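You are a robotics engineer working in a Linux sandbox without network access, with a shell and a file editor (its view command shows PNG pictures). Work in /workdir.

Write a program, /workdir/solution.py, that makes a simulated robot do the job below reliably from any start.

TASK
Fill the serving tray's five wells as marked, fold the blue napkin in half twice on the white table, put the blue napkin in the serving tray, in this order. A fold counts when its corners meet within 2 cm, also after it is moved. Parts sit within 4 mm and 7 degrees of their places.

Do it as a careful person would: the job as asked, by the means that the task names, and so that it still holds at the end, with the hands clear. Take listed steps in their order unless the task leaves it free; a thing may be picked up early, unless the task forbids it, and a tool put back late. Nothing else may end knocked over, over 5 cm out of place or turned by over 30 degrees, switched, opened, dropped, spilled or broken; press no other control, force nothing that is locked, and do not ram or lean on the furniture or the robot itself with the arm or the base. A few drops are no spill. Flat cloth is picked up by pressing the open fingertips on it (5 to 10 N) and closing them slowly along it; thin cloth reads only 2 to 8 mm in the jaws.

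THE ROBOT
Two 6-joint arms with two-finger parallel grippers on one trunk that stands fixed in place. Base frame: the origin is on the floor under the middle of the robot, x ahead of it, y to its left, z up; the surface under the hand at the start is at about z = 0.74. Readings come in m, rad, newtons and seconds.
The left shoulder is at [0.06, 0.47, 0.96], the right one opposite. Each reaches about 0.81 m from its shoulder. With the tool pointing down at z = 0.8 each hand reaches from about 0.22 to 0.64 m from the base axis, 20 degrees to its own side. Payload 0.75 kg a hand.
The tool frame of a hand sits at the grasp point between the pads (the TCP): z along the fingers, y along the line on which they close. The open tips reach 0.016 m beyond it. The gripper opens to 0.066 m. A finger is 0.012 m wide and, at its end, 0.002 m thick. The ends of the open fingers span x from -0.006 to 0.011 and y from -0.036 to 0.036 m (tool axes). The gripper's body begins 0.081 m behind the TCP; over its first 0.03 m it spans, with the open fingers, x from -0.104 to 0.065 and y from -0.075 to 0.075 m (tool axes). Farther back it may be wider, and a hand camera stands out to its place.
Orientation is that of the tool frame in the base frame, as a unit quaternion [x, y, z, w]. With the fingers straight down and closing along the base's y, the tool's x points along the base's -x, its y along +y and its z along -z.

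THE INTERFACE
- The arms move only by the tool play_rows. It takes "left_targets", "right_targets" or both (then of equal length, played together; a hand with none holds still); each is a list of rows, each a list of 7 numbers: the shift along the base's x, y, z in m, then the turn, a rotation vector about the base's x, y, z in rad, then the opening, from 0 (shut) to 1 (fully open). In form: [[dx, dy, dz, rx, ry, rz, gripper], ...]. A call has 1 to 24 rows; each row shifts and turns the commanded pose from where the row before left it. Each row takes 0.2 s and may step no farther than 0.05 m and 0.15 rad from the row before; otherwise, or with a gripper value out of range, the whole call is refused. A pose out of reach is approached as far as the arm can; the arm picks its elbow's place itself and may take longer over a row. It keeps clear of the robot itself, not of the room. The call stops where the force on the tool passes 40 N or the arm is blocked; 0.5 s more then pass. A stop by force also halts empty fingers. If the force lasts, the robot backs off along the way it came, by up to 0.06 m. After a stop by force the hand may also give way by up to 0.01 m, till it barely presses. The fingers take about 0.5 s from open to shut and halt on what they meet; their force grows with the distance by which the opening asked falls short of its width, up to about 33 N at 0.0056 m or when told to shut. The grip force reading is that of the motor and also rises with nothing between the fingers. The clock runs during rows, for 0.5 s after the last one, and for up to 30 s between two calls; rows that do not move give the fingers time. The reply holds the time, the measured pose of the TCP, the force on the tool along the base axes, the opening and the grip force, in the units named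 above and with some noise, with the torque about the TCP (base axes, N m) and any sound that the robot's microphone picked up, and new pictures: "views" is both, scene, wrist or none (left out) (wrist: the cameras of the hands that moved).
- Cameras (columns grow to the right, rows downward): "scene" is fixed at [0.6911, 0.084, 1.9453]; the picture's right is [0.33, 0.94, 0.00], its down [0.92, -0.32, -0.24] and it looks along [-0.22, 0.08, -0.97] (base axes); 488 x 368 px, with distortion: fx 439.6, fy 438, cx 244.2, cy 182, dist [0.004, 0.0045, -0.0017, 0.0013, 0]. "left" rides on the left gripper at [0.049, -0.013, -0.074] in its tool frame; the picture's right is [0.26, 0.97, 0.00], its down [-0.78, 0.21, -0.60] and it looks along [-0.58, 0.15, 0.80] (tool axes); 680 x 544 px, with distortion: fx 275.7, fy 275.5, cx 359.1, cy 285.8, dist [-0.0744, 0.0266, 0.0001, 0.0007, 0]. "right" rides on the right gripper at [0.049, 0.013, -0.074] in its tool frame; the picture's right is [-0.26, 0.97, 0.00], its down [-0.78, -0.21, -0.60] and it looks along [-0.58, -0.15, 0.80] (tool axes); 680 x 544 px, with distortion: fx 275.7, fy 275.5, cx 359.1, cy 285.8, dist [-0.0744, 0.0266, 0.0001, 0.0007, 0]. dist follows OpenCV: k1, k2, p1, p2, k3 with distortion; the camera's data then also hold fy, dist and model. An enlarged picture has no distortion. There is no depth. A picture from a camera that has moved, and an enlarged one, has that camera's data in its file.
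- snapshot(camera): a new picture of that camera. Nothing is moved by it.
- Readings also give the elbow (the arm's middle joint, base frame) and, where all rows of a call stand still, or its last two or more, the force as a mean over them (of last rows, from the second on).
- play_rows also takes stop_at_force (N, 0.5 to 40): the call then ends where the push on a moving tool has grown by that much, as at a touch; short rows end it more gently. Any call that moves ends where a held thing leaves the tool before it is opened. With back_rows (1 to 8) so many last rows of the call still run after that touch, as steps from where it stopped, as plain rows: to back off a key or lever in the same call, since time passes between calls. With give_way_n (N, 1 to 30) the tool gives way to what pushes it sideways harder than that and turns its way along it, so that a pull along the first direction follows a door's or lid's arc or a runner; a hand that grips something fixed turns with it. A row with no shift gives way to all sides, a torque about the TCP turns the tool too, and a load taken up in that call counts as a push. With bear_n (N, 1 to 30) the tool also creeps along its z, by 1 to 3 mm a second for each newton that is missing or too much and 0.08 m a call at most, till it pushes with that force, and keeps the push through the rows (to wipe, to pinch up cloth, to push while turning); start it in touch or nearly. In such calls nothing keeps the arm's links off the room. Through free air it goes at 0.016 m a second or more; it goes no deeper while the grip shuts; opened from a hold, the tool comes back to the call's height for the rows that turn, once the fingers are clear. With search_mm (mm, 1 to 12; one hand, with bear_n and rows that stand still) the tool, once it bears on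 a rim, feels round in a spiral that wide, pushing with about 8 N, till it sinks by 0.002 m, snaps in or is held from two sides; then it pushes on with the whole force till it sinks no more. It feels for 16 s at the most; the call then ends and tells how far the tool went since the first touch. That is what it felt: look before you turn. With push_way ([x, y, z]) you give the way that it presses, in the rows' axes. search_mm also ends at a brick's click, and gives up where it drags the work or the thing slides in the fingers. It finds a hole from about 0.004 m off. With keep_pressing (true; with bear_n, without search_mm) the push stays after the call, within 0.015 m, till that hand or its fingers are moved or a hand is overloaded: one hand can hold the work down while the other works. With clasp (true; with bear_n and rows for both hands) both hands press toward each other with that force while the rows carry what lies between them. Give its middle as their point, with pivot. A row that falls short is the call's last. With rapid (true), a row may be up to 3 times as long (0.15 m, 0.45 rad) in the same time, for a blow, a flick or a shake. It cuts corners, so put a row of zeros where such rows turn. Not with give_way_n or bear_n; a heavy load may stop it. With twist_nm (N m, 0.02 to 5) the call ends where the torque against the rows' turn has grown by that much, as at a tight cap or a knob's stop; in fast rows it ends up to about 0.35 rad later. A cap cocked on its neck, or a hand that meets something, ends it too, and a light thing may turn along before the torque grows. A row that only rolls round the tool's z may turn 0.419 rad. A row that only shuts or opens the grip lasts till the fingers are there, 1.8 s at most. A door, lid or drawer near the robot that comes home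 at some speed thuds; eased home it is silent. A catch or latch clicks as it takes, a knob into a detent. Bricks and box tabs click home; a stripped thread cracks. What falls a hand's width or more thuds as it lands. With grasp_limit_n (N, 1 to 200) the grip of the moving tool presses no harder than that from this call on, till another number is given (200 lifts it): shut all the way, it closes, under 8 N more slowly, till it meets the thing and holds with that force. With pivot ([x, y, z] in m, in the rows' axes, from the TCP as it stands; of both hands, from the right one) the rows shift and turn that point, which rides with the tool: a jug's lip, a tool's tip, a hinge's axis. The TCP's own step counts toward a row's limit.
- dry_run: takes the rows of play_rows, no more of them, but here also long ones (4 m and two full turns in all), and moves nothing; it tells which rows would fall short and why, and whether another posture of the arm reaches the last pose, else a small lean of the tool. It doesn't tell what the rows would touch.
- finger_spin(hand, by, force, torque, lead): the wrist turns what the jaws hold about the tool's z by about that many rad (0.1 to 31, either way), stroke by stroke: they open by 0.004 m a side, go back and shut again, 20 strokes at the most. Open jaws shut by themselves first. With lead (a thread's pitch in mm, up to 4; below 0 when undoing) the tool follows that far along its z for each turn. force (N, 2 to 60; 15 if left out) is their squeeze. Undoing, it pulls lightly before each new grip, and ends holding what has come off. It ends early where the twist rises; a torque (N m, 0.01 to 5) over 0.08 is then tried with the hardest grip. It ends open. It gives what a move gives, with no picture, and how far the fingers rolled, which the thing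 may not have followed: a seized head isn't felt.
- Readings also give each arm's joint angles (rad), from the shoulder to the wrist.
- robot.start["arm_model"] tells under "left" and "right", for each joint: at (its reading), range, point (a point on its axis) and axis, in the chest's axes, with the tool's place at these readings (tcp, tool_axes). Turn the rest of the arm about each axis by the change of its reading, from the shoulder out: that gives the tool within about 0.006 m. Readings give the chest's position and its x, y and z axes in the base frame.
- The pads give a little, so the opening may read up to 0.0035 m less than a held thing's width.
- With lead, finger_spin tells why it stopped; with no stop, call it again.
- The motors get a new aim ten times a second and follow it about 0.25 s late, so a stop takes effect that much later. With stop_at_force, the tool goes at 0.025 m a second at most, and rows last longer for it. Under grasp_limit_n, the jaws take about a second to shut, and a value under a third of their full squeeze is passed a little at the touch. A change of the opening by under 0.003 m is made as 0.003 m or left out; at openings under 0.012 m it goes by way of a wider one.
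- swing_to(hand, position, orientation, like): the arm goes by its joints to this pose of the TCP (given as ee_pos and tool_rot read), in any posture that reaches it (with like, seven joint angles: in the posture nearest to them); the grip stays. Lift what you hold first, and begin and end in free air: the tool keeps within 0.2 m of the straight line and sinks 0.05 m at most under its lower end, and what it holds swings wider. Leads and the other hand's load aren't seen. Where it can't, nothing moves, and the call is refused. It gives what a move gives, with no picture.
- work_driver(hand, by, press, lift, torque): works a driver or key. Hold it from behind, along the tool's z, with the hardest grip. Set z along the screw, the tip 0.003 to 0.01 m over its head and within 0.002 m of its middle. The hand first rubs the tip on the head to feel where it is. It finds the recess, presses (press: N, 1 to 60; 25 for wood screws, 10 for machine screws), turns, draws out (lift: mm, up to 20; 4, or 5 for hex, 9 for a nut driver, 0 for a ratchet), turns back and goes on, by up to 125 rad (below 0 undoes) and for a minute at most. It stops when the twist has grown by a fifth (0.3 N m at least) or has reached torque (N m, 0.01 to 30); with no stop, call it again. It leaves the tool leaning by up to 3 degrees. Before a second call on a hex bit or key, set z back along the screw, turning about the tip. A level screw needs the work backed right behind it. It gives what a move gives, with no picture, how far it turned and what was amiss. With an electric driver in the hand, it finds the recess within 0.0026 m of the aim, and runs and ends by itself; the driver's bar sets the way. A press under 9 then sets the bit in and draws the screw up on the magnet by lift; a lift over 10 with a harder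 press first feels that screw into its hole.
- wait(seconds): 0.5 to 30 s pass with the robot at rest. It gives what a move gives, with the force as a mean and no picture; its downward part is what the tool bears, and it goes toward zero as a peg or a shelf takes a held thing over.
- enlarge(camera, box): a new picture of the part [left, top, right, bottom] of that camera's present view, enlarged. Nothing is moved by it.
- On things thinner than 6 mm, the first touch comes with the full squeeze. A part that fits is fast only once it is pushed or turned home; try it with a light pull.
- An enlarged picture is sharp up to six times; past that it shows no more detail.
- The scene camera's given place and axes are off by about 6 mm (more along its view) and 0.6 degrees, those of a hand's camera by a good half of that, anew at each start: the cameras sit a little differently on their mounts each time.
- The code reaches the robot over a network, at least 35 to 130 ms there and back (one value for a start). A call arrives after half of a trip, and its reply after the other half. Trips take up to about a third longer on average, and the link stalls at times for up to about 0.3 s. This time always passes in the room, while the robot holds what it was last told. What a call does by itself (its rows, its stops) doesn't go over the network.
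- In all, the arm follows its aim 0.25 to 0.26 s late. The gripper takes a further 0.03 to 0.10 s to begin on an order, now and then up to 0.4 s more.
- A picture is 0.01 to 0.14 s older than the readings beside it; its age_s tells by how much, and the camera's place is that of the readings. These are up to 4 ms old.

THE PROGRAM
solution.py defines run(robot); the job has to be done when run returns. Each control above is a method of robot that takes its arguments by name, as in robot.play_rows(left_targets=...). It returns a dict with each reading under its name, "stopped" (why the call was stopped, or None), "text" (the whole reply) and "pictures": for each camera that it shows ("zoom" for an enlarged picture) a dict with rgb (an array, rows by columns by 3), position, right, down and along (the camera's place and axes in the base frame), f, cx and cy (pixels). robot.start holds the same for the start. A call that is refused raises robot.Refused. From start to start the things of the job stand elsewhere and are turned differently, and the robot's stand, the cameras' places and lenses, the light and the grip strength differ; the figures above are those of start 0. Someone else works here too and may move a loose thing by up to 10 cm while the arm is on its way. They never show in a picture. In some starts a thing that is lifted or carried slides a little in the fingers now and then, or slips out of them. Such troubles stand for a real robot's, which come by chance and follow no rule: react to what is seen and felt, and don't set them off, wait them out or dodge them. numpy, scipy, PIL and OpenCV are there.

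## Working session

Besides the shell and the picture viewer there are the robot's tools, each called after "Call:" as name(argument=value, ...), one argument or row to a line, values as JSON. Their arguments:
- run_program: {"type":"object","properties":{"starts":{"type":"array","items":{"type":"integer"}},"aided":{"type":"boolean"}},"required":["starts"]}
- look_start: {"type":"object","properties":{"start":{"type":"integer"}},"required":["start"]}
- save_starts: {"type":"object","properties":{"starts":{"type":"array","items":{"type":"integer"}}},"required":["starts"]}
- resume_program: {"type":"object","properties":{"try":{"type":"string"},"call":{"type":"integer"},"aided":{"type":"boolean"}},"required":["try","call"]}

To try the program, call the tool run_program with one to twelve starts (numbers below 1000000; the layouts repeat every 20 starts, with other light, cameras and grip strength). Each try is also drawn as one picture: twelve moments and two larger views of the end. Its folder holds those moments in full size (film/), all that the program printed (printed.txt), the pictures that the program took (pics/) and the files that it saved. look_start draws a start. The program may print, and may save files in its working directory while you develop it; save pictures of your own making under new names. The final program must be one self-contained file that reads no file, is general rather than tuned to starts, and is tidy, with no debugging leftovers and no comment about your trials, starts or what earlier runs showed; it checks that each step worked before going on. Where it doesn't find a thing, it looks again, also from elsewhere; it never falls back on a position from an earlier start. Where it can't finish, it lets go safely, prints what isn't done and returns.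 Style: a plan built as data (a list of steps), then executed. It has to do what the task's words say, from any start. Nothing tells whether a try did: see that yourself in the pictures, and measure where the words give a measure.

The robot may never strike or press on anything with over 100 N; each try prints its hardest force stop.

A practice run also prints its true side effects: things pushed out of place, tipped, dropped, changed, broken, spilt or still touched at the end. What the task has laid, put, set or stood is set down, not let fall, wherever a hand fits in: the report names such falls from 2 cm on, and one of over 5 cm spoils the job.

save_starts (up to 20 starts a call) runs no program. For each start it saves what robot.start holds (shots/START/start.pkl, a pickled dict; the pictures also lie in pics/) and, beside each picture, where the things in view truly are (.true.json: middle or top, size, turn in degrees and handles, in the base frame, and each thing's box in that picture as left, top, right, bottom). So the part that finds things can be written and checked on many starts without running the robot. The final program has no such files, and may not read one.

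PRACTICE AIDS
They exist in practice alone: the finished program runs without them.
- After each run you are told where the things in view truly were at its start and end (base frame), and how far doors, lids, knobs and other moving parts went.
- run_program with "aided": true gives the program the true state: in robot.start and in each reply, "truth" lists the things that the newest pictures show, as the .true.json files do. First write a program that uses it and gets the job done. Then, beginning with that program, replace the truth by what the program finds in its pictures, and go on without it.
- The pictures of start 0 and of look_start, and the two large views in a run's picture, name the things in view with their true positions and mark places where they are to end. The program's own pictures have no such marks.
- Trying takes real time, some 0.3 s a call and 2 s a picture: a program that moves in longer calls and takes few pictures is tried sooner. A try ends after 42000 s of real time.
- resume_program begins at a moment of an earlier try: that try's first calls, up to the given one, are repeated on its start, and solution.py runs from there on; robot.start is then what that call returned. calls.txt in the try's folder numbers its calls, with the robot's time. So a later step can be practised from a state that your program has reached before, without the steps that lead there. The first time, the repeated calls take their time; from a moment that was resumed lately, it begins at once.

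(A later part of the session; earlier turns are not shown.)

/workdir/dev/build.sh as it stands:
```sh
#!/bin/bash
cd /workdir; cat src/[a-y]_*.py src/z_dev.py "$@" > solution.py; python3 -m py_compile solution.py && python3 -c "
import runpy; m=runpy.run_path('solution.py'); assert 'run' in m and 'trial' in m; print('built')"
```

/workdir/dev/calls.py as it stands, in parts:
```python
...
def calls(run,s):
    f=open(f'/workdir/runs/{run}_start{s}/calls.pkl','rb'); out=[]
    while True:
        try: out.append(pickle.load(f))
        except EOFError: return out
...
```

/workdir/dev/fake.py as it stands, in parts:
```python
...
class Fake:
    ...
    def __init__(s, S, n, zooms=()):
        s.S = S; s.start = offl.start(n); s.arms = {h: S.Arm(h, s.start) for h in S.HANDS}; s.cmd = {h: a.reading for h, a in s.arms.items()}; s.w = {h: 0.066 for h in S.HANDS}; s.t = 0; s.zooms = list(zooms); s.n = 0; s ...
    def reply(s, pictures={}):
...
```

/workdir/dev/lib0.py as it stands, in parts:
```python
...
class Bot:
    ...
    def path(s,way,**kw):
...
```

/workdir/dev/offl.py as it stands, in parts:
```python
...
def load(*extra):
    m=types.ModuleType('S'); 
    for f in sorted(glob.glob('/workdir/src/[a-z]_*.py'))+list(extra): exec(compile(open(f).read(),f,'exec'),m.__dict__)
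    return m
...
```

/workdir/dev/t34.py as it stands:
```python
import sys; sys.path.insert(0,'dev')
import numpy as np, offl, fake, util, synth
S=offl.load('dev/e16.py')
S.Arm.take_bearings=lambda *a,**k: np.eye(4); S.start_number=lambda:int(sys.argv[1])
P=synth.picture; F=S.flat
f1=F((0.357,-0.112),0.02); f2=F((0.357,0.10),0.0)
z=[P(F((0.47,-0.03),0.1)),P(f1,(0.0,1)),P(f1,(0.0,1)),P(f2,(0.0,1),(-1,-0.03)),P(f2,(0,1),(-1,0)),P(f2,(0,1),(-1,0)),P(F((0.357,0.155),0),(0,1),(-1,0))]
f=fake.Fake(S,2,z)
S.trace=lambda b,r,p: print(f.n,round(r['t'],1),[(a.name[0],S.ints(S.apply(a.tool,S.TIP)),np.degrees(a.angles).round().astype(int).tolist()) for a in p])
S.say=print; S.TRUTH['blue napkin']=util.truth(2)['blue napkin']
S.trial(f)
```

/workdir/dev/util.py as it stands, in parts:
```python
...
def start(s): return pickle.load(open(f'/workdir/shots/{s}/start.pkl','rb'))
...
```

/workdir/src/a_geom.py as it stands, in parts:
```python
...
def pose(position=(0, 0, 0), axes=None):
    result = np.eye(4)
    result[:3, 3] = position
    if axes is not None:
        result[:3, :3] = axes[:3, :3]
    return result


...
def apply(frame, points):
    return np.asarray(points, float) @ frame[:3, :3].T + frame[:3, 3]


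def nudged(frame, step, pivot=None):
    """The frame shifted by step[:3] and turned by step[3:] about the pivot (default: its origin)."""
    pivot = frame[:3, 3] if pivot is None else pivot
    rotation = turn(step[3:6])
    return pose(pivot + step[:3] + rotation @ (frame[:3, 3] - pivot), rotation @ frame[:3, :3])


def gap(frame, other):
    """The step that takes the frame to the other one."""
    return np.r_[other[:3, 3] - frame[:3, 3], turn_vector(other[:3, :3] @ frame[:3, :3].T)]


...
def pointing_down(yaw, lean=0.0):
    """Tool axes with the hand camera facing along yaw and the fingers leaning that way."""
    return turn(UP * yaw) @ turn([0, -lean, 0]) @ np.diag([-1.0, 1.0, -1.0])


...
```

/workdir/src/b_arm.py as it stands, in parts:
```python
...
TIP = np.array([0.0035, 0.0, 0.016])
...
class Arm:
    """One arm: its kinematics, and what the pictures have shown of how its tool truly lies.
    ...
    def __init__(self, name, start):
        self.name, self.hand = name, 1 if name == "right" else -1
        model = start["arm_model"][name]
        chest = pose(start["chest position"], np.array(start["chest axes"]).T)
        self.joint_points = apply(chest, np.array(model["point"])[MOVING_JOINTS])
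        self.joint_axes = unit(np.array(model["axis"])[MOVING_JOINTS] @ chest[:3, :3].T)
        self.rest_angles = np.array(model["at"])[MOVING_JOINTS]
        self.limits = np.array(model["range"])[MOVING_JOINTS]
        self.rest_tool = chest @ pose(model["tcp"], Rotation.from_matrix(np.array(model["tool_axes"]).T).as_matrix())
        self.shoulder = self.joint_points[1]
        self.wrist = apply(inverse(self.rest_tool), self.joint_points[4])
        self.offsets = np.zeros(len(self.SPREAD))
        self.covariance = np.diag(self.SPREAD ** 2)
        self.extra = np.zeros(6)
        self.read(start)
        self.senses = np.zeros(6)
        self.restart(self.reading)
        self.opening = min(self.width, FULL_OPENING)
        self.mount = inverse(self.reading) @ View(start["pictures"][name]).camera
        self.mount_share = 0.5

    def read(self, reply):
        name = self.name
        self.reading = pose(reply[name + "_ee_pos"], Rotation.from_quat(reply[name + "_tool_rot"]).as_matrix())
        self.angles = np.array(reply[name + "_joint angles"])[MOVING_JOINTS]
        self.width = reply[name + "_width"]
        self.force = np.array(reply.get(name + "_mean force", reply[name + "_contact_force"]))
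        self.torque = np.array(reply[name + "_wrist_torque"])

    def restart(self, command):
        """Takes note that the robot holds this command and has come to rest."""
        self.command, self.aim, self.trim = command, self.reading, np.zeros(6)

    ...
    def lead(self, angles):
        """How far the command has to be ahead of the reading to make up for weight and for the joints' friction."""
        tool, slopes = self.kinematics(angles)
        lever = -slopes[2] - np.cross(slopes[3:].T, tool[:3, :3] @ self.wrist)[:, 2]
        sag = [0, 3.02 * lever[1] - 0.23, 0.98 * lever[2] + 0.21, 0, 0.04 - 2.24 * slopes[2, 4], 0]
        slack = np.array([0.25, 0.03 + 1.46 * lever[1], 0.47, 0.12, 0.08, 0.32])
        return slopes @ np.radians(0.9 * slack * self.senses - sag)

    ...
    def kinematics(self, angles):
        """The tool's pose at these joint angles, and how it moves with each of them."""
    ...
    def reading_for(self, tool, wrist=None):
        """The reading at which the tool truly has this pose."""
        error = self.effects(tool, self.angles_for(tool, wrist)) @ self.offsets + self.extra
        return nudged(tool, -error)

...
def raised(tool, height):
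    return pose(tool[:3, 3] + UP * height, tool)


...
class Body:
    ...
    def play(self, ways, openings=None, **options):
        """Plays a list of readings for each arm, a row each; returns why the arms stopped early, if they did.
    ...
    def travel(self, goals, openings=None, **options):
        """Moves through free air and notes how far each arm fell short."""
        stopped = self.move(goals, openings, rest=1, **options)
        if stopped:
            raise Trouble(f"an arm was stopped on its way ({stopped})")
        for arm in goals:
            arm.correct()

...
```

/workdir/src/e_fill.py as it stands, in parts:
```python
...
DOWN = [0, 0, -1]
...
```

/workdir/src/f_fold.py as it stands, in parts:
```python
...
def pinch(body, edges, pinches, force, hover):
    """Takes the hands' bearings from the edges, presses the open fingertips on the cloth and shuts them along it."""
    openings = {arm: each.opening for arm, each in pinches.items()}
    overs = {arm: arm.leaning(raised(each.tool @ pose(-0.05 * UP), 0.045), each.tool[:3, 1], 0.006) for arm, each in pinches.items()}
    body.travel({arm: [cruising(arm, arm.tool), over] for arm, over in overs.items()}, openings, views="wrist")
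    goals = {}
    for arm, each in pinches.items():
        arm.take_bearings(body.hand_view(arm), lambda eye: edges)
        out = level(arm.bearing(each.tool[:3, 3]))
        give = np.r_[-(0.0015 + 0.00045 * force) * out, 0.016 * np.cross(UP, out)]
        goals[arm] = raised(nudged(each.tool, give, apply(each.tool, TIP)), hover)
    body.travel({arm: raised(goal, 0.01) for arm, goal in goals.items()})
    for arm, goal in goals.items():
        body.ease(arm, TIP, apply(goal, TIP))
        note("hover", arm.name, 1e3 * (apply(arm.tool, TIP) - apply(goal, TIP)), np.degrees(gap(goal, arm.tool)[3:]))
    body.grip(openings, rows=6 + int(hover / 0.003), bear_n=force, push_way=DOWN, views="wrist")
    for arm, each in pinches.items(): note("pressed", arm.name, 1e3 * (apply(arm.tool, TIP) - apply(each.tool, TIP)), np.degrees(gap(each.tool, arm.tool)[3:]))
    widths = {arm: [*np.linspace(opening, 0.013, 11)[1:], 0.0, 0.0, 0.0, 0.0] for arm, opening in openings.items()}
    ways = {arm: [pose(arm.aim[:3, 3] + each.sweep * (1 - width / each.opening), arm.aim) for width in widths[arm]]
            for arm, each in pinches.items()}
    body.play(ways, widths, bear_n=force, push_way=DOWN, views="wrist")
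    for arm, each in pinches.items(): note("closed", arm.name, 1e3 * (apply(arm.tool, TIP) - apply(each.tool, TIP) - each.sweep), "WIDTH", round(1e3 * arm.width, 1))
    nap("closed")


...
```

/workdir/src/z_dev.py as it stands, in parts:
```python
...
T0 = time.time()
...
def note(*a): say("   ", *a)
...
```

```bash
cd /workdir && cat dev/calls.py; grep -h "closed left\|closed right\|pressed" runs/031_start*/log.txt | cut -c1-100 | paste - - - - | sed 's/  */ /g' | cut -c1-230
```

```text
import sys,pickle,numpy as np
def calls(run,s):
    f=open(f'/workdir/runs/{run}_start{s}/calls.pkl','rb'); out=[]
    while True:
        try: out.append(pickle.load(f))
        except EOFError: return out
def napkin(r):
    for t in r.get('truth') or []:
        if t['name']=='blue napkin': return np.array(t['own_corners'])*1e3
if __name__=='__main__':
    run=sys.argv[1]; lo,hi=map(int,sys.argv[3].split(':'))
    for s in sys.argv[2].split(','):
        c=calls(run,s); print('==',s)
        for i,(n,k,r) in list(enumerate(c,1))[lo:hi or None]:
            p=napkin(r)
            if p is not None and 'left_ee_pos' in r: print(i,(1e3*np.array(r['left_ee_pos'])-[0,0,740]).round().astype(int),round(r['left_width']*1e3,1),' '.join('%d,%d,%d'%tuple(q-[0,0,740]) for q in p))
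 pressed left [0.7 0.4 3. ] [ 0.2 0.5 -0.1]	 pressed right [-0.1 0.7 2. ] [0.2 1.5 0.4]	 closed left [ 1.8 -0.7 2.9] WIDTH 2.2	 closed right [3.2 1.7 1.3] WIDTH 1.8
 pressed left [ 1.5 -1.1 2.9] [ 0.1 0.2 -0.2]	 pressed right [0.8 1. 3. ] [0.1 1.3 0.3]	 closed left [ 2.5 -1.9 3.2] WIDTH 2.7	 closed right [3.3 1.5 2.4] WIDTH 0.0
 pressed left [-2.1 -0. -1.1] [-0.3 1.4 0.7]	 pressed right [-3.3 -2.5 -1.6] [-0.3 1.8 0.6]	 closed left [-0.3 0.1 -1.4] WIDTH 1.3	 closed right [-0.4 -2.2 -2.3] WIDTH 0.0
 pressed left [ 0.1 2.7 -0.2] [-0.2 -0.1 -0.3]	 pressed right [-2.1 -0.3 1. ] [ 0.1 1.7 -0.1]	 closed left [ 0.4 2.3 -0.2] WIDTH 2.2	 closed right [-1.8 -0.1 0.3] WIDTH 0.0
 pressed left [-2. 1. 1.3] [-0.5 0.7 0.5]	 pressed right [-3.6 1.3 1.5] [ 0.5 1.4 -0.1]	 closed left [-1.4 0.7 1.1] WIDTH 2.0	 closed right [-2.1 1.3 1. ] WIDTH 0.0
 pressed left [-0.4 0.4 1.9] [0. 0.6 0.3]	 pressed right [1.3 1. 1.4] [0.1 0.9 0.1]	 closed left [ 1. -1. 2.1] WIDTH 2.3	 closed right [4. 1.2 0.9] WIDTH 0.0
 pressed left [-2.8 0.8 2.5] [-0.6 1.1 0.7]	 pressed right [-3.9 -2.4 2.4] [-0.2 2.3 -0.1]	 closed left [-1.8 0.9 2. ] WIDTH 2.1	 closed right [-2. -1.6 1.6] WIDTH 0.0
 pressed left [-1.3 0.8 0.5] [-0.9 1.1 0.5]	 pressed right [0. 1.4 0.4] [ 0.5 1.5 -0.2]	 closed left [0.3 2.1 0.3] WIDTH 0.0	 closed right [ 2.2 2. -0.1] WIDTH 0.0
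 pressed left [ 0.3 -1.2 1.5] [-0.6 0.6 0.4]	 pressed right [-1.8 -2.7 1.3] [ 0.1 1.3 -0.3]	 closed left [ 1.7 -2.7 1.4] WIDTH 8.7	 closed right [-1.3 -4.2 1. ] WIDTH 0.0
 pressed left [-1.6 -0.5 1.7] [-0.9 0.7 0.4]	 pressed right [-1.4 0.1 2.3] [ 0.2 1.5 -0.4]	 closed left [ 0. -1.7 1.4] WIDTH 1.6	 closed right [-0.4 -0.1 1.6] WIDTH 0.8
 pressed left [ 1.8 -1.9 0.6] [-0.5 0.3 -0.2]	 pressed right [-2.4 -1.5 1.3] [-0.2 1.9 -0. ]	 closed left [ 1.6 -1.2 0.5] WIDTH 8.9	 closed right [-2. -0.8 0.5] WIDTH 0.0
 pressed left [ 1.3 -1.9 1.6] [-0.7 0.5 0.5]	 pressed right [-1.1 -0.6 0.5] [ 0. 1.2 -0.3]	 closed left [ 2.6 -3.4 1.3] WIDTH 5.0	 closed right [-1.1 -2.3 0.2] WIDTH 0.0
```

```bash
cd /workdir && grep -n "def settle" -A16 runs/025_start9/solution.py | cut -c1-200; grep -n "def lead" -A10 runs/025_start9/solution.py | cut -c1-200;  for f in runs/025_start*/log.txt; do grep -h -m4 "closed left\|closed right\|pressed" $f | paste - - - - | sed 's/  */ /g' | cut -c1-230; done; grep -h "^\[[3456]\]" runs/031_start{5,7,10}/log.txt | cut -c1-170
```

```text
582:    def settle(self, goals, via=None, openings=None, within=(0.0007, 0.006), tries=3, **options):
583-        """Brings the arms to their true poses despite the joints' friction, by way of the poses in via."""
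584-        readings = {arm: arm.reading_for(goal) for arm, goal in goals.items()}
585-        for attempt in range(tries):
586-            ways = {}
587-            for arm, reading in readings.items():
588-                way = [arm.aim] + self.route(arm, (via or {}).get(arm, []) if attempt == 0 else [], 0.045)
589-                start = arm.run_up(reading)
590-                ways[arm] = way[1:] + straight(way[-1], start, 0.045) + [start, between(start, reading, 0.6), reading, reading]
591-            stopped = self.play(ways, openings, **(options if tries == 1 else {}))
592-            if stopped:
593-                raise Trouble(f"an arm was stopped on its way ({stopped})")
594-            errors = {arm: gap(arm.reading, reading) for arm, reading in readings.items()}
595-            for arm in readings:
596-                note("settle", arm.name, 1e3 * errors[arm][:3], np.degrees(errors[arm][3:]))
597-                arm.aim = arm.reading
598-            readings = {arm: readings[arm] for arm, error in errors.items()
 pressed left [ 2. -2. 3.] [-0. -0.1 0.7]	 pressed right [1. 0.3 1.1] [-0.1 -0.2 -0.3]	 closed left [ 3.2 -3. 2.9] [-0.2 -0.2 0.6] WIDTH 1.6	 closed right [2.1 2.1 1.3] [ 0. -0.4 -0.1] WIDTH 1.8
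 pressed left [0.2 0.4 3.3] [0.5 0.5 0.1]	 pressed right [1.2 0.4 2.3] [ 0.1 -0.1 -0. ]	 closed left [ 0.8 -1.2 3.3] [0.3 0.3 0.1] WIDTH 2.7	 closed right [2.3 1.4 2.3] [-0.1 -0.3 -0.2] WIDTH 1.7
 pressed left [ 1.6 -0.7 -1.1] [0. 0.1 0.1]	 pressed right [-1.8 0.3 -1.7] [-0.3 0.2 0.5]	 closed left [ 2.1 -2.1 -1.1] [-0.1 -0.4 -0.1] WIDTH 2.0	 closed right [ 0.4 1.9 -2. ] [ 0.1 -0.2 0.5] WIDTH 2.0
 pressed left [ 1.6 -0.2 0.2] [ 0.2 -0.2 0.2]	 pressed right [-1.5 0. 0.4] [-0.3 0.4 -0.1]	 closed left [ 2. -3.2 0.7] [-0.3 -0.7 0.1] WIDTH 4.3	 closed right [0.8 1. 0.3] [-0.1 -0.3 -0.1] WIDTH 2.4
 pressed left [ 1.4 -1.6 1.3] [-0. -0.2 -0.2]	 pressed right [0.1 0.7 1.1] [-0. -0. 0.]	 closed left [ 1.4 -3.3 1.2] [-0.4 -0.3 -0.3] WIDTH 1.7	 closed right [0.2 2.3 1. ] [-0. -0.2 0. ] WIDTH 1.7
 pressed left [ 1.8 -1.3 2.9] [-0. -0.4 0.4]	 pressed right [-1. -0.1 1.2] [ 0.1 0.3 -0. ]	 closed left [ 1.7 -3.8 2.8] [-0.3 -0.5 0.4] WIDTH 3.5	 closed right [1.1 0.3 1. ] [ 0.2 -0.1 0.1] WIDTH 2.0
 pressed left [ 0.5 -0.2 1.5] [0.1 0. 0. ]	 pressed right [-0.1 1.8 1.7] [-0.1 -0. -0.1]	 closed left [ 1.5 -2.5 1.6] [-0.2 -0.6 -0.1] WIDTH 1.8	 closed right [0. 2.3 1.7] [-0.2 -0. -0.1] WIDTH 1.8
 pressed left [ 0.7 -0.8 0.2] [-0.1 -0.1 0.1]	 pressed right [1.1 0.8 0.2] [-0.2 0.2 -0. ]	 closed left [ 1.6 -2.1 0.3] [-0.3 -0.5 0.2] WIDTH 1.6	 closed right [ 2.9 1.6 -0.3] [-0. -0.1 -0.2] WIDTH 1.8
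 pressed left [0.4 0.7 2.6] [0.3 0.1 0.4]	 pressed right [0.6 1.1 0.7] [-0.1 -0. -0.1]	 closed left [ 1.5 -1.9 2.7] [-0.2 -0.4 0.5] WIDTH 1.5	 closed right [0.5 1. 0.7] [-0.2 0.1 -0.2] WIDTH 1.9
 pressed left [ 0. -0.3 1.2] [ 0.2 -0. -0. ]	 pressed right [2.7 2.3 1.5] [-0.1 0.2 0.1]	 closed left [ 0.5 -3. 1.1] [-0.2 -0.6 -0.1] WIDTH 2.4	 closed right [4.7 3.2 1.3] [ 0.1 -0.2 0.1] WIDTH 1.6
 pressed left [-1.3 0.7 0.2] [ 0.6 -0.1 0.2]	 pressed right [ 2.5 -0.8 0.7] [ 0.1 -0.3 -0.3]	 closed left [-1.7 0.1 0.5] [0.3 0. 0.3] WIDTH 2.7	 closed right [2.2 0.9 0.5] [ 0.2 -0.3 0.1] WIDTH 4.9
 pressed left [ 1.2 -0.8 1.2] [-0.1 -0.3 0. ]	 pressed right [ 1.1 0.6 -0.2] [-0.1 0. -0.1]	 closed left [ 1.5 -2.7 1.5] [-0.5 -0.2 0.2] WIDTH 1.9	 closed right [2. 1.9 0.2] [ 0. -0.5 -0.1] WIDTH 5.0
[3] t=8.4 (8) | l [472.9 111.4 858.2] e[ 0.  -1.1  5.7] F[ 2. -2.  2.] w63.1 | r [ 476.9 -202.5  865.5] e[ 0.8 -0.3 13. ] F[-4. -2.  1.] w47.9 
[4] t=10.2 (9) | l [472.1 114.7 783.6] e[1.4 0.  6.3] F[-4.  4.  2.] w63.1 | r [ 473.2 -203.   786.5] e[-0.3  0.8  9.1] F[1. 1. 2.] w47.9 
[5] t=11.6 (10) | l [470.4 114.  764.9] e[-0.4 -0.5 -2.7] F[-10.  10.   1.] w63.1 
[6] t=13.3 (11) | r [ 473.5 -205.3  769.2] e[-0.3 -1.3  1.7] F[1. 1. 2.] w47.9 
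[3] t=8.3 (7) | l [482.3  73.9 858.3] e[ 3.  -0.3  5.7] F[-10.  10.  -0.] w47.2 | r [ 465.3 -241.8  865.4] e[ 1.3 -0.4 12.9] F[-6. -5. -0.] w47.2 
[4] t=10.1 (9) | l [477.1  76.7 780. ] e[0.1 2.4 2.5] F[-3.  4.  3.] w47.2 | r [ 463.9 -241.3  786.9] e[2.7 1.5 9.5] F[-2. -1.  3.] w47.2 
[5] t=11.5 (10) | l [476.5  73.6 767.8] e[-0.8 -1.   0.1] F[-3.  3.  2.] w47.2 
[6] t=13.1 (11) | r [ 462.  -242.2  769.6] e[0.1 0.7 2.2] F[-1. -1.  3.] w47.2 
[3] t=8.2 (7) | l [493.4  76.7 858.4] e[-1.4  1.9  6.3] F[-12.  10.  -0.] w62.9 | r [ 480.2 -252.5  864.4] e[ 1.4 -1.  11.9] F[-4. -3.  1.] w48.3 
[4] t=9.9 (9) | l [492.5  67.1 781.6] e[ 0.6 -2.   4.4] F[-12.   9.   2.] w62.9 | r [ 476.1 -252.7  783. ] e[-0.2  0.3  5.5] F[-10.  -5.   3.] w48.3 
[5] t=11.3 (10) | l [493.   66.8 770.6] e[ 0.9 -1.6  2.7] F[-7.  5.  2.] w62.9 
[6] t=12.8 (11) | r [ 477.1 -252.1  770.1] e[0.6 0.9 2.6] F[-8. -5.  3.] w48.3 
```

```bash
cd /workdir && cat > dev/t35.py <<'EOF'
import sys; sys.path.insert(0,'dev')
import numpy as np, offl
S=offl.load()
for s in (0,1,3,9,10):
    st=offl.start(s)
    for h in S.HANDS:
        a=S.Arm(h,st); o=[]
        for sn in ([0]*6,[0,1,1,0,0,0],[0,1,-1,0,0,0]):
            a.senses=np.array(sn,float); l=a.lead(a.angles); o.append(np.r_[1e3*l[:3],np.degrees(l[3:])])
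        g=S.gap(a.reading,S.pose(a.reading[:3,3],S.pointing_down(0)))
        print(s,h,1e3*a.reading[:3,3],np.degrees(g[3:]),np.degrees(a.angles),*o)
EOF
python3 dev/t35.py; grep -l "NOT SEATED" runs/028_start*/log.txt | head -3; for f in $(grep -l "NOT SEATED" runs/028_start*/log.txt | head -2); do grep "^\[\|NOT SE" $f | cut -c1-110 | awk '/NOT SE/{n=NR} {a[NR]=$0} END{for(i=1;i<=NR;i++) if (i<6 || (i>n && i<n+16)) print a[i]}'; done
```

```text
0 left [342.  288.3 990.1] [-0.7 -1.   0.1] [ 32.8  -2.1 106.    0.   77.3  32.6] [ 1.7 -1.1  7.1 -0.7 -1.1 -0. ] [ 0.2 -0.2  2.2 -0.2 -0.4 -0. ] [ 3.6 -2.3  6.5 -0.7 -1.1 -0. ]
0 right [350.7   0.2 951.5] [ 1.1 -0.7 -0.6] [58.3 46.6 38.   0.1 96.8 57.7] [ 1.   1.5 16.6  1.7 -1.  -0. ] [ 0.2  0.4  7.1  0.7 -0.4 -0. ] [ 1.6  2.5 11.4  1.4 -0.9 -0. ]
1 left [ 335.9  374.1 1064.6] [-0.5 -1.1 -0.1] [ 19.2 -12.  102.3   0.   90.9  19.2] [ 0.6 -0.2  6.  -0.4 -1.1  0. ] [-0.1  0.   1.7 -0.1 -0.3  0. ] [ 2.7 -1.   6.  -0.4 -1.1  0. ]
1 right [349.9  19.1 949.8] [ 1.3 -0.8 -0.6] [ 59.3  56.2  20.    0.1 105.4  58.7] [ 0.8  1.3 17.4  1.7 -1.  -0. ] [ 0.2  0.3  7.5  0.7 -0.4 -0. ] [ 1.2  2.  11.7  1.4 -0.9 -0. ]
3 left [ 330.5  393.8 1061.3] [-0.3 -0.9  0. ] [ 15.8 -14.1 105.    0.   90.2  15.7] [ 0.8 -0.2  5.7 -0.3 -1.1  0. ] [-0.   0.   1.5 -0.1 -0.3  0. ] [ 2.9 -0.8  5.9 -0.3 -1.1  0. ]
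3 right [350.4  20.9 950.6] [ 1.1 -0.7 -0.5] [ 59.4  59.5  13.1   0.1 108.7  58.9] [ 0.7  1.1 17.4  1.7 -1.  -0. ] [ 0.2  0.3  7.5  0.7 -0.4 -0. ] [ 1.   1.7 11.7  1.4 -0.8 -0. ]
9 left [406.7 434.6 999.6] [-0.2 -1.   0.1] [  5.8  -0.2 101.9  -0.1  79.5   5.7] [ 1.8 -0.2  7.6 -0.1 -1.4 -0. ] [ 0.2 -0.   2.5 -0.  -0.4 -0. ] [ 4.  -0.4  6.7 -0.1 -1.3 -0. ]
9 right [285.6  18.8 950.3] [ 1.3 -0.7 -0.5] [65.2 41.5 47.5  0.1 92.4 64.8] [ 0.9  1.8 15.9  1.8 -0.8 -0. ] [ 0.2  0.4  6.7  0.7 -0.3 -0. ] [ 1.4  3.  11.1  1.5 -0.7 -0. ]
10 left [ 364.1  392.1 1082.9] [-0.3 -1.   0. ] [14.4 -7.8 94.5 -0.1 94.5 14.4] [ 0.1 -0.   6.6 -0.3 -1.2 -0. ] [-0.2  0.1  2.  -0.1 -0.4 -0. ] [ 2.4 -0.6  6.3 -0.3 -1.2 -0. ]
10 right [ 286.2  -34.1 1039.5] [ 1.1 -0.6 -0.3] [ 62.6  29.4  51.5   0.1 100.3  62.1] [-0.2 -0.3 13.4  1.6 -0.8 -0. ] [-0.2 -0.5  5.4  0.6 -0.3 -0. ] [ 0.8  1.5  9.7  1.4 -0.7 -0. ]
runs/028_start20/log.txt
runs/028_start21/log.txt
runs/028_start22/log.txt
[1] t=3.9 (11) | l [ 240.6  559.6 1005.8] e[ 0.6 -0.4  5.8] F[5. 0. 1.] w65.9 | r [ 239.8 -499.7 1013.9] e[-0.
[4] t=11.9 (45) | l [572.9 378.1 910.4] e[0.5 0.4 5.4] F[-13.   2.  -2.] w65.9 
[5] t=15.1 (55) | l [560.1 319.4 907.4] e[1.7 0.1 2.5] F[-11.   5.  -1.] w65.9 
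[6] t=22.6 (84) | l [663.8 281.3 825.7] e[ 0.7 -1.4  2.6] F[ 4. -0.  3.] w65.9 
[7] t=23.6 (89) | l [664.7 282.5 811.9] e[0.3 0.1 2.9] F[ 2. -1.  3.] w65.9 
[97] t=190.8 (850) | l [425.4 240.  863.7] e[-0.1  1.  -0.2] F[ 1. -0. -6.] w53.8 
[99] t=194.2 (866) | l [585.5 433.5 865.2] e[2.7 3.3 4.9] F[1. 0. 3.] w53.8 
[100] t=195.6 (871) | l [582.9 431.9 828.4] e[0.2 1.7 1.2] F[ 3. -0.  2.] w53.8 
[101] t=197.5 (879) | l [582.3 431.6 817. ] e[ -0.6  -0.2 -11.4] F[2. 0. 2.] w53.8 
[102] t=199.4 (886) | l [583.7 430.2 816.7] e[ 1.4 -1.4 -0.3] F[ 8.  0. -0.] w65.9 
[103] t=200.6 (890) | l [588.  427.4 866.4] e[ 4.2 -2.8  5. ] F[ 1.  1. -4.] w65.9 
[104] t=204.3 (899) | l [ 243.2  556.6 1007.3] e[ 3.1 -3.8  7.4] F[4. 1. 2.] w65.9 | r [ 240.5 -500.2 1000.4] 
[107] t=209.1 (917) | l [572.9 374.8 911.8] e[ 1.3 -3.7  6.9] F[-13.   2.  -1.] w65.9 
[108] t=212.1 (925) | l [560.3 318.4 907.4] e[ 2.7 -1.5  2.5] F[-10.   4.  -1.] w65.9 
[109] t=217.4 (940) | l [582.7 436.6 866.7] e[ 1.5 -3.2  4.9] F[ 2. -1.  3.] w65.9 
[110] t=218.5 (944) | l [582.1 440.1 849.7] e[0.8 0.3 1.8] F[ 2. -0.  3.] w65.9 
[111] t=220.1 (948) | l [582.1 438.3 815.8] e[ 0.9 -1.1  2. ] F[ 2. -0.  3.] w65.9 
[112] t=221.8 (957) | l [581.8 438.3 815.4] e[ 0.6 -1.1  1.6] F[1. 0. 4.] w52.6 
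[113] t=225.3 (977) | l [430.1 230.3 867.6] e[ 2.2 -4.2  5.5] F[ 0. -2.  2.] w52.6 
[114] t=226.8 (985) | l [427.3 239.7 855.3] e[0.3 0.7 0.1] F[ 1. -2.  2.] w52.6 
[1] t=3.9 (12) | l [ 243.   556.3 1006.4] e[ 3.  -3.7  6.4] F[-0. -2. -5.] w66.0 | r [ 242.6 -501.2 1012.1] e[
[4] t=10.5 (41) | l [515.8 424.4 909.6] e[ 1.5 -1.3  4.6] F[-10.  -0.  -1.] w66.0 
[5] t=13.6 (51) | l [503.6 366.7 907.7] e[-0.9  0.3  2.8] F[-4.  1.  2.] w66.0 
[6] t=20.2 (74) | l [415.7 466.8 829.8] e[ 0.6 -0.9  6.2] F[ 2. -0.  3.] w66.0 
[7] t=21.3 (79) | l [413.7 470.2 809.9] e[-0.4  1.5  0.3] F[3. 0. 4.] w66.0 
[106] t=209.9 (900) | l [621.2 247.9 864.1] e[ 1.3 -1.1 -0.4] F[-1. -0. -6.] w25.5 
[108] t=212.7 (914) | l [501.5 407.9 833.1] e[0.9 3.1 1. ] F[ 3. -1.  2.] w25.5 
[109] t=214.1 (919) | l [501.7 406.1 802.5] e[1.2 1.3 3.4] F[2. 0. 3.] w25.5 
[110] t=216.0 (925) | l [501.2 405.8 793.4] e[-0.6 -0.4 -9.1] F[2. 0. 3.] w25.5 
[111] t=217.4 (929) | l [500.  405.4 792.5] e[-1.2 -0.4 -0.9] F[ 0.  0. -0.] w47.8 
[112] t=218.6 (932) | l [502.1 402.9 839.1] e[ 2.1 -2.6  1.6] F[-1.  1. -4.] w47.8 
[113] t=223.8 (945) | l [ 241.7  555.8 1003.7] e[ 1.8 -4.2  3.8] F[5. 0. 3.] w47.8 | r [ 239.8 -500.2 1001.3] 
[116] t=228.7 (960) | l [512.6 424.4 909.4] e[-1.7 -1.2  4.5] F[-10.   2.  -0.] w63.8 
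[117] t=231.6 (967) | l [508.  363.3 905.1] e[ 3.5 -2.9  0.1] F[-10.   4.  -1.] w63.8 
[118] t=239.7 (988) | l [504.  402.7 860.6] e[ 1.4 -2.4  4.3] F[2. 0. 2.] w48.8 
[119] t=240.7 (993) | l [504.8 403.2 838.5] e[ 2.1 -1.9  3.7] F[ 2. -0.  4.] w48.8 
[120] t=241.7 (996) | l [503.1 406.6 819.5] e[ 0.7  0.5 -1.3] F[ 1. -1.  3.] w48.8 
[121] t=243.5 (1001) | l [502.2 404.6 789.2] e[ 0.1 -0.7  1.4] F[1. 0. 3.] w48.8 
[122] t=244.9 (1007) | l [502.  404.7 788.6] e[-0.1 -0.6  0.8] F[ 1. -0.  4.] w25.5 
[123] t=248.3 (1021) | l [619.9 246.7 835.5] e[-0.9 -1.4  0.8] F[-6.  2.  2.] w25.5 
```

```bash
cd /workdir && cat dev/fric.py | head -50; python3 - <<'EOF'
import sys; sys.path.insert(0,'dev')
from calls import calls
c=calls('031',9)
for n,k,r in c[5:9]:
    print(n,{a:(b if not a.endswith('targets') else len(b)) for a,b in k.items()}); print([l for l in r['text'].split('\n') if not l.startswith(('left_','right_','chest'))])
print(c[0][2].keys())
EOF
```

```text
from traym import *
def chain(model,q):
    T=np.eye(4);A=[];Pn=[]
    for i in range(7):
        a=np.array(model['axis'][i]);p=np.array(model['point'][i])+[0,0,0.96]
        if i==2: continue
        A.append(T[:3,:3]@a);Pn.append(apply(T,p));R=turn(a*(q[i]-model['at'][i]));T=T@pose(p-R@p,R)
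    return T@pose(np.array(model['tcp'])+[0,0,.96],np.array(model['tool_axes']).T),np.array(A),np.array(Pn)
R=[]
for s in (9,5,0):
    st,log=pickle.load(open(f'runs/006_start{s}/log.pkl','rb'))
    for h in HANDS:
        m=st['arm_model'][h];prev=np.array(st[h+'_joint angles'])
        for r in log:
            if 't' not in r: continue
            q=np.array(r[h+'_joint angles']);T=toolpose(r,h);F,A,Pn=chain(m,q);J=np.r_[np.cross(A,T[:3,3]-Pn).T,A.T]
            dq=np.linalg.solve(J,gap(T,pose(*r['cmd'][h])));tau=J.T@np.r_[r.get(h+'_mean force',r[h+'_contact_force']),r[h+'_wrist_torque']]
            mv=np.delete(q-prev,2);prev=q;R.append(np.r_[s,h=='right',dq,tau,mv,np.delete(q,2)])
R=np.array(R)
c=R[:,1]+2*((R[:,0]>0)*1+(R[:,0]>5))
cv2.imwrite('dev/t.png',np.vstack([np.hstack([scatter(R[:,14+j],np.degrees(R[:,2+j]),c,'lag vs move') for j in range(6)]),np.hstack([scatter(np.degrees(R[:,2+j]),R[:,8+j],c,'tau vs lag') for j in range(6)])]))
play_rows {'right_targets': 4}
['t: 12.6', "right joints allow a turn about the tool's z of: [4.014, -1.92]"]
play_rows {'left_targets': 9, 'right_targets': 9, 'bear_n': 4, 'push_way': [0, 0, -1], 'views': 'wrist'}
['t: 15.0', "left joints allow a turn about the tool's z of: [2.094, -3.84]", "right joints allow a turn about the tool's z of: [4.014, -1.92]"]
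play_rows {'left_targets': 14, 'right_targets': 14, 'bear_n': 4, 'push_way': [0, 0, -1], 'views': 'wrist'}
['t: 18.4', "left joints allow a turn about the tool's z of: [2.094, -3.84]", "right joints allow a turn about the tool's z of: [4.014, -1.92]"]
play_rows {'left_targets': 3, 'right_targets': 3, 'views': 'wrist'}
['t: 19.6', "left joints allow a turn about the tool's z of: [2.094, -3.84]", "right joints allow a turn about the tool's z of: [4.014, -1.92]"]
dict_keys(['stopped', 'text', 't', 'left_ee_pos', 'left_tool_rot', 'left_contact_force', 'left_wrist_torque', 'left_width', 'left_grasp_force', 'left_joint angles', 'left_elbow', 'right_ee_pos', 'right_tool_rot', 'right_contact_force', 'right_wrist_torque', 'right_width', 'right_grasp_force', 'right_joint angles', 'right_elbow', "left joints allow a turn about the tool's z of", "right joints allow a turn about the tool's z of", 'chest position', 'chest axes', 'truth'])
```

```bash
cd /workdir && cat > dev/t36.py <<'EOF'
import sys,glob,re,pickle; sys.path.insert(0,'dev')
import numpy as np, offl
from calls import calls
S=offl.load(); np.set_printoptions(precision=2)
rec=[]
for run in ('028','025','031'):
  for d in glob.glob(f'runs/{run}_start*'):
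    s=int(d.split('start')[1]); st=offl.start(s%20); c=calls(run,s)
    for h in S.HANDS:
        a=S.Arm(h,st)
        if s>=20: cmd=None; seg=-1
        else: cmd=a.reading; seg=0
        first=True; prev=a.angles; kind='start'; sense=np.zeros(6)
        for i,(n,k,r) in enumerate(c):
            if h+'_ee_pos' not in r: continue
            a.read(r); rows=k.get(h+'_targets')
            if n=='swing_to' and k['hand']==h:
                cmd=S.pose(k['position'],S.Rotation.from_quat(k['orientation']).as_matrix()); seg+=1; kind='swing'
            elif rows is None: continue
            elif 'bear_n' in k or r['stopped'] or 'out of reach' in r['text'] or cmd is None:
                kind='bear%g'%k['bear_n'] if 'bear_n' in k else 'stop' if r['stopped'] else 'reach' if cmd is not None else 'unknown'; cmd=a.reading; seg+=1; prev=a.angles; continue
            else:
                for row in rows: cmd=S.nudged(cmd,np.array(row[:6]))
            T,J=a.kinematics(a.angles)
            if abs(a.angles[4])>0.35 and a.reading[2,3]>0.78 and a.width>0.055 or a.reading[2,3]>0.85:
                rec.append(dict(run=run,s=s,h=h,seg=seg,kind=kind,g=S.gap(a.reading,cmd),J=J,q=a.angles,mv=a.angles-prev,w=np.r_[a.force,a.torque],T=T,wrist=a.wrist,R=a.reading))
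            prev=a.angles
pickle.dump(rec,open('dev/lag.pkl','wb')); print(len(rec))
EOF
python3 dev/t36.py; cat > dev/t37.py <<'EOF'
import pickle,numpy as np,collections
np.set_printoptions(precision=2,suppress=True,linewidth=200)
rec=[r for r in pickle.load(open('dev/lag.pkl','rb')) if abs(r['q'][4])>0.35]
key=lambda r:(r['run'],r['s'],r['h'],r['seg'])
segs={k:i for i,k in enumerate(sorted({key(r) for r in rec}))}; kinds={key(r):r['kind'] for r in rec}; cnt=collections.Counter(key(r) for r in rec)
def feats(r):
    J=r['J']; lever=-J[2]-np.cross(J[3:].T,r['T'][:3,:3]@r['wrist'])[:,2]; tau=J.T@r['w']; hand=-J[2]-lever
    el=0.305*np.sin(r['q'][1]+0.17)
    cols=[J[:,j]*tau[j] for j in range(6)]+[J[:,1]*lever[1],J[:,1]*el,J[:,1]*hand[1],J[:,2]*lever[2],J[:,2]*hand[2],J[:,3]*hand[3],J[:,4]*hand[4]]
    return np.array(cols).T
W=np.array([1,1,1,.3,.3,.3]); n=13
A=np.zeros((len(rec),6,n+6*len(segs))); b=np.array([r['g'] for r in rec])
for i,r in enumerate(rec):
    A[i,:,:n]=feats(r)
    if r['kind']!='swing': A[i,:,n+6*segs[key(r)]:][:,:6]=-np.eye(6)
A2=(A*W[:,None]).reshape(-1,A.shape[2]); b2=(b*W).ravel(); w=np.ones(len(b2))
for it in range(3):
    x=np.linalg.solve((A2.T*w)@A2+1e-9*np.eye(A2.shape[1]),(A2.T*w)@b2); e=b2-A2@x; w=1/(1+(e/0.002)**2)
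print('compliance deg/Nm',np.degrees(x[:6]),'sag deg/m',np.degrees(x[6:n])); print('resid',1e3*np.median(abs(e.reshape(-1,6)),0))
by=collections.defaultdict(list)
for k,i in segs.items():
    if cnt[k]>=2: o=x[n+6*i:][:6]; by[k[2],kinds[k]].append(np.r_[1e3*o[:3],np.degrees(o[3:])])
for k,v in sorted(by.items()): print(k,len(v),np.mean(v,0),np.std(v,0))
np.save('dev/sag.npy',x[:n])
EOF
python3 dev/t37.py
```

```text
670
compliance deg/Nm [-0.32 -0.47  0.06 -0.32  0.02 -2.32] sag deg/m [-0.19 -2.51 -3.28 -1.48 -1.03 -3.85  2.02]
resid [1.12 1.   1.46 1.13 1.64 0.78]
('left', 'bear2') 32 [ 1.87 -0.57  3.12  0.02  0.26 -0.07] [2.41 2.78 2.35 0.28 0.48 0.31]
('left', 'reach') 2 [ 6.06 -8.76 21.78 -1.66 -0.1  -0.72] [0.84 0.08 1.25 0.1  0.02 0.31]
('left', 'start') 12 [ 1.32  0.44  6.68 -0.58 -0.02 -0.01] [1.26 0.76 2.04 0.22 0.17 0.11]
('left', 'unknown') 12 [-0.58  2.34  0.09  0.06  0.07  0.05] [1.14 1.96 2.1  0.45 0.51 0.2 ]
('right', 'bear4') 12 [-0.9   2.17  1.08 -0.01  0.05  0.25] [1.51 0.91 4.19 0.16 0.27 0.18]
('right', 'start') 12 [ 0.14 -0.29 12.59  0.88  0.48  0.02] [1.04 0.89 1.7  0.09 0.17 0.12]
('right', 'unknown') 10 [ 0.99 -0.65  2.16  0.02 -0.21 -0.06] [1.6  1.34 2.23 0.17 0.38 0.14]
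```

```bash
cd /workdir && python3 - <<'EOF'
s=open('dev/t36.py').read()
s=s.replace("        if s>=20: cmd=None; seg=-1\n","        q0=a.angles; R0=a.reading; T0,J0=a.kinematics(q0)\n        if s>=20: cmd=None; seg=-1\n")
s=s.replace("R=a.reading))","R=a.reading,R0=R0,q0=q0,T0=T0,J0=J0,n=len(rows or [])))")
open('dev/t36.py','w').write(s)
EOF
python3 dev/t36.py; cat > dev/t37.py <<'EOF'
import pickle,numpy as np,collections,sys
sys.path.insert(0,'dev'); import offl; S=offl.load()
np.set_printoptions(precision=2,suppress=True,linewidth=200)
rec=[r for r in pickle.load(open('dev/lag.pkl','rb')) if abs(r['q'][4])>0.35 and (abs(r['mv'])[[0,1,2]]>0.03).all()]
key=lambda r:(r['run'],r['s'],r['h'],r['seg'])
segs={k:i for i,k in enumerate(sorted({key(r) for r in rec}))}; kinds={key(r):r['kind'] for r in rec}; cnt=collections.Counter(key(r) for r in rec)
def sagf(J,T,wrist):
    lever=-J[2]-np.cross(J[3:].T,T[:3,:3]@wrist)[:,2]; hand=-J[2]-lever
    return np.array([J[:,1]*lever[1],J[:,1],J[:,1]*hand[1],J[:,2]*lever[2],J[:,2],J[:,2]*hand[2],J[:,3]*hand[3],J[:,4]*hand[4]]).T,lever
def feats(r):
    J=r['J']; f,lever=sagf(J,r['T'],r['wrist']); sn=np.clip(r['mv']/0.03,-1,1)
    return np.c_[f,J*sn,J[:,1]*sn[1]*lever[1]]
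W=np.array([1,1,1,.3,.3,.3]); n=15
A=np.zeros((len(rec),6,n+6*len(segs))); b=np.array([r['g'] for r in rec])
for i,r in enumerate(rec):
    A[i,:,:n]=feats(r); M=np.eye(6); M[3:,3:]=r['R'][:3,:3]
    if r['kind']=='start':
        M[3:,3:]=r['R'][:3,:3]@r['R0'][:3,:3].T; A[i,:,:8]-=M@sagf(r['J0'],r['T0'],r['wrist'])[0]
    elif r['kind']!='swing': A[i,:,n+6*segs[key(r)]:][:,:6]=-M
A2=(A*W[:,None]).reshape(-1,A.shape[2]); b2=(b*W).ravel(); m=len(b2)
for s in range(20):
    for h in S.HANDS:
        a=S.Arm(h,offl.start(s)); T,J=a.kinematics(a.angles); row=np.zeros((2,A2.shape[1])); row[:,:8]=sagf(J,T,a.wrist)[0][3:5]
        A2=np.r_[A2,row]; b2=np.r_[b2,S.gap(a.reading,S.pose(a.reading[:3,3],S.pointing_down(0)))[3:5]]
w=np.ones(len(b2))
for it in range(4):
    x=np.linalg.solve((A2.T*w)@A2+1e-9*np.eye(A2.shape[1]),(A2.T*w)@b2); e=b2-A2@x; w=1/(1+(e/0.002)**2)
print(len(rec),'sag deg/m',np.degrees(x[:8]),'slack',np.degrees(x[8:n])); print('resid',1e3*np.median(abs(e[:m].reshape(-1,6)),0), 'start tilt resid',np.degrees(e[m:]).std(),np.degrees(abs(e[m:])).max())
by=collections.defaultdict(list)
for k,i in segs.items():
    if cnt[k]>=2: o=x[n+6*i:][:6]; by[k[2],kinds[k]].append(np.r_[1e3*o[:3],np.degrees(o[3:])])
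for k,v in sorted(by.items()): print(k,len(v),np.mean(v,0),np.std(v,0))
by=collections.defaultdict(list)
for r,ee in zip(rec,e[:m].reshape(-1,6)): by[r['h'],r['kind']].append(1e3*ee/W)
for k,v in sorted(by.items()): print('res',k,len(v),np.mean(v,0),np.std(v,0))
EOF
python3 dev/t37.py
```

```text
670
288 sag deg/m [-1.57 -0.09 -0.75 -5.52  1.12 -0.76 -1.51 -3.51] slack [ 0.18 -0.22  0.27  0.03  0.06  0.25  1.09]
resid [0.81 0.61 1.04 0.45 0.72 0.7 ] start tilt resid 0.07929121476499629 0.20714325943503017
('left', 'bear2') 32 [ 2.24 -1.07  4.42 -0.13  0.22 -0.04] [2.74 2.56 3.06 0.55 0.72 0.34]
('left', 'reach') 2 [  5.96 -10.31  22.25  -2.65  -0.04  -0.04] [0.19 0.4  3.14 0.12 0.26 0.1 ]
('left', 'start') 12 [0. 0. 0. 0. 0. 0.] [0. 0. 0. 0. 0. 0.]
('left', 'unknown') 10 [ 0.21  2.26  3.05 -0.06 -0.46 -0.06] [1.87 1.14 2.14 0.25 0.46 0.18]
('right', 'bear4') 11 [ 0.57  2.13  0.91  0.18 -0.17 -0.28] [0.87 1.06 2.65 0.26 0.25 0.24]
('right', 'start') 12 [0. 0. 0. 0. 0. 0.] [0. 0. 0. 0. 0. 0.]
res ('left', 'bear1.5') 11 [-0.  0. -0.  0.  0. -0.] [0. 0. 0. 0. 0. 0.]
res ('left', 'bear2') 118 [ 0.01  0.01  0.04  0.34 -0.48 -0.2 ] [1.34 1.28 2.65 2.53 5.77 3.86]
res ('left', 'bear4') 7 [-0.  0. -0.  0.  0.  0.] [0. 0. 0. 0. 0. 0.]
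res ('left', 'reach') 5 [ 0.03 -0.    0.32 -2.5  -2.92 -0.36] [1.12 1.51 2.76 2.02 2.42 2.56]
res ('left', 'start') 36 [ 0.06  0.52  0.39 -1.95 -1.11  0.86] [1.51 1.04 1.12 2.59 3.3  2.85]
res ('left', 'unknown') 49 [0.03 0.12 0.13 0.56 0.73 0.17] [1.5  1.32 2.37 2.87 5.28 4.15]
res ('right', 'bear4') 26 [-0.05 -0.03 -0.1   0.06 -1.   -0.34] [0.97 1.06 3.35 3.13 5.65 6.35]
res ('right', 'start') 36 [ 0.11 -0.04 -1.15 -1.95 -0.92  0.51] [1.49 1.16 1.69 2.7  4.4  3.33]
```

```bash
cd /workdir && python3 - <<'EOF'
s=open('src/b_arm.py').read()
s=s.replace("        self.restart(self.reading)\n        self.opening","        self.restart(nudged(self.reading, 0.85 * self.lead(self.angles)))\n        self.opening")
open('src/b_arm.py','w').write(s)
s=open('src/f_fold.py').read()
a=s.index("    body.travel({arm: raised(goal, 0.01) for arm, goal in goals.items()})"); b=s.index("    for arm, each in pinches.items(): note(\"pressed\"")
s=s[:a]+'''    body.travel(goals)
    for arm, goal in goals.items(): note("hover", arm.name, 1e3 * (apply(arm.tool, TIP) - apply(goal, TIP)), np.degrees(gap(goal, arm.tool)[3:]))
    body.play({arm: [arm.reading_for(goal)] * (6 + int(hover / 0.003)) for arm, goal in goals.items()}, bear_n=force, push_way=DOWN, views="wrist")
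'''+s[b:]
open('src/f_fold.py','w').write(s)
s=open('dev/fake.py').read()
s=s.replace("s.cmd = {h: a.reading for h, a in s.arms.items()}","s.cmd = {h: a.command for h, a in s.arms.items()}")
open('dev/fake.py','w').write(s)
EOF
python3 dev/t34.py 1 2>&1 | cut -c1-200 | grep "WARN\|Err\|Trouble\|hover\|pressed\|after"; dev/build.sh dev/e16.py
```

```text
    hover left [2.7 1.7 2. ] [-0.  -0.2  0.6]
    hover right [ 1.6 -1.5  1.8] [ 0.2 -0.1 -0.7]
    pressed left [-2.5  2.2 -0.2] [ 0.6  0.7 -0. ]
    pressed right [-2.8 -1.8 -0.2] [-0.5  0.8  0. ]
    hover right [4.9 3.2 6.5] [ 0.9 -0.3 -0.3]
    pressed right [-1.4 -2.5 -3. ] [-0.8  0.4 -0. ]
    hover left [3.2 2.2 1.9] [-0.  -0.2 -0.1]
    pressed left [-2.4  2.3  1.3] [0.6 0.7 0. ]
SPREAD after low 515 [[-218, 344, 1], [-179, -16, 1], [179, 16, 1], [139, 377, 1]] at [490, -210] top 0.743 1.0
    hover left [2.6 2.6 1.3] [ 0.  -0.2 -0.2]
    pressed left [-2.5  2.1  1.3] [0.6 0.7 0. ]
SPREAD after high 515 [[-218, 344, 1], [-179, -16, 1], [179, 16, 1], [139, 377, 1]] at [490, -210] top 0.743 1.0
built
```

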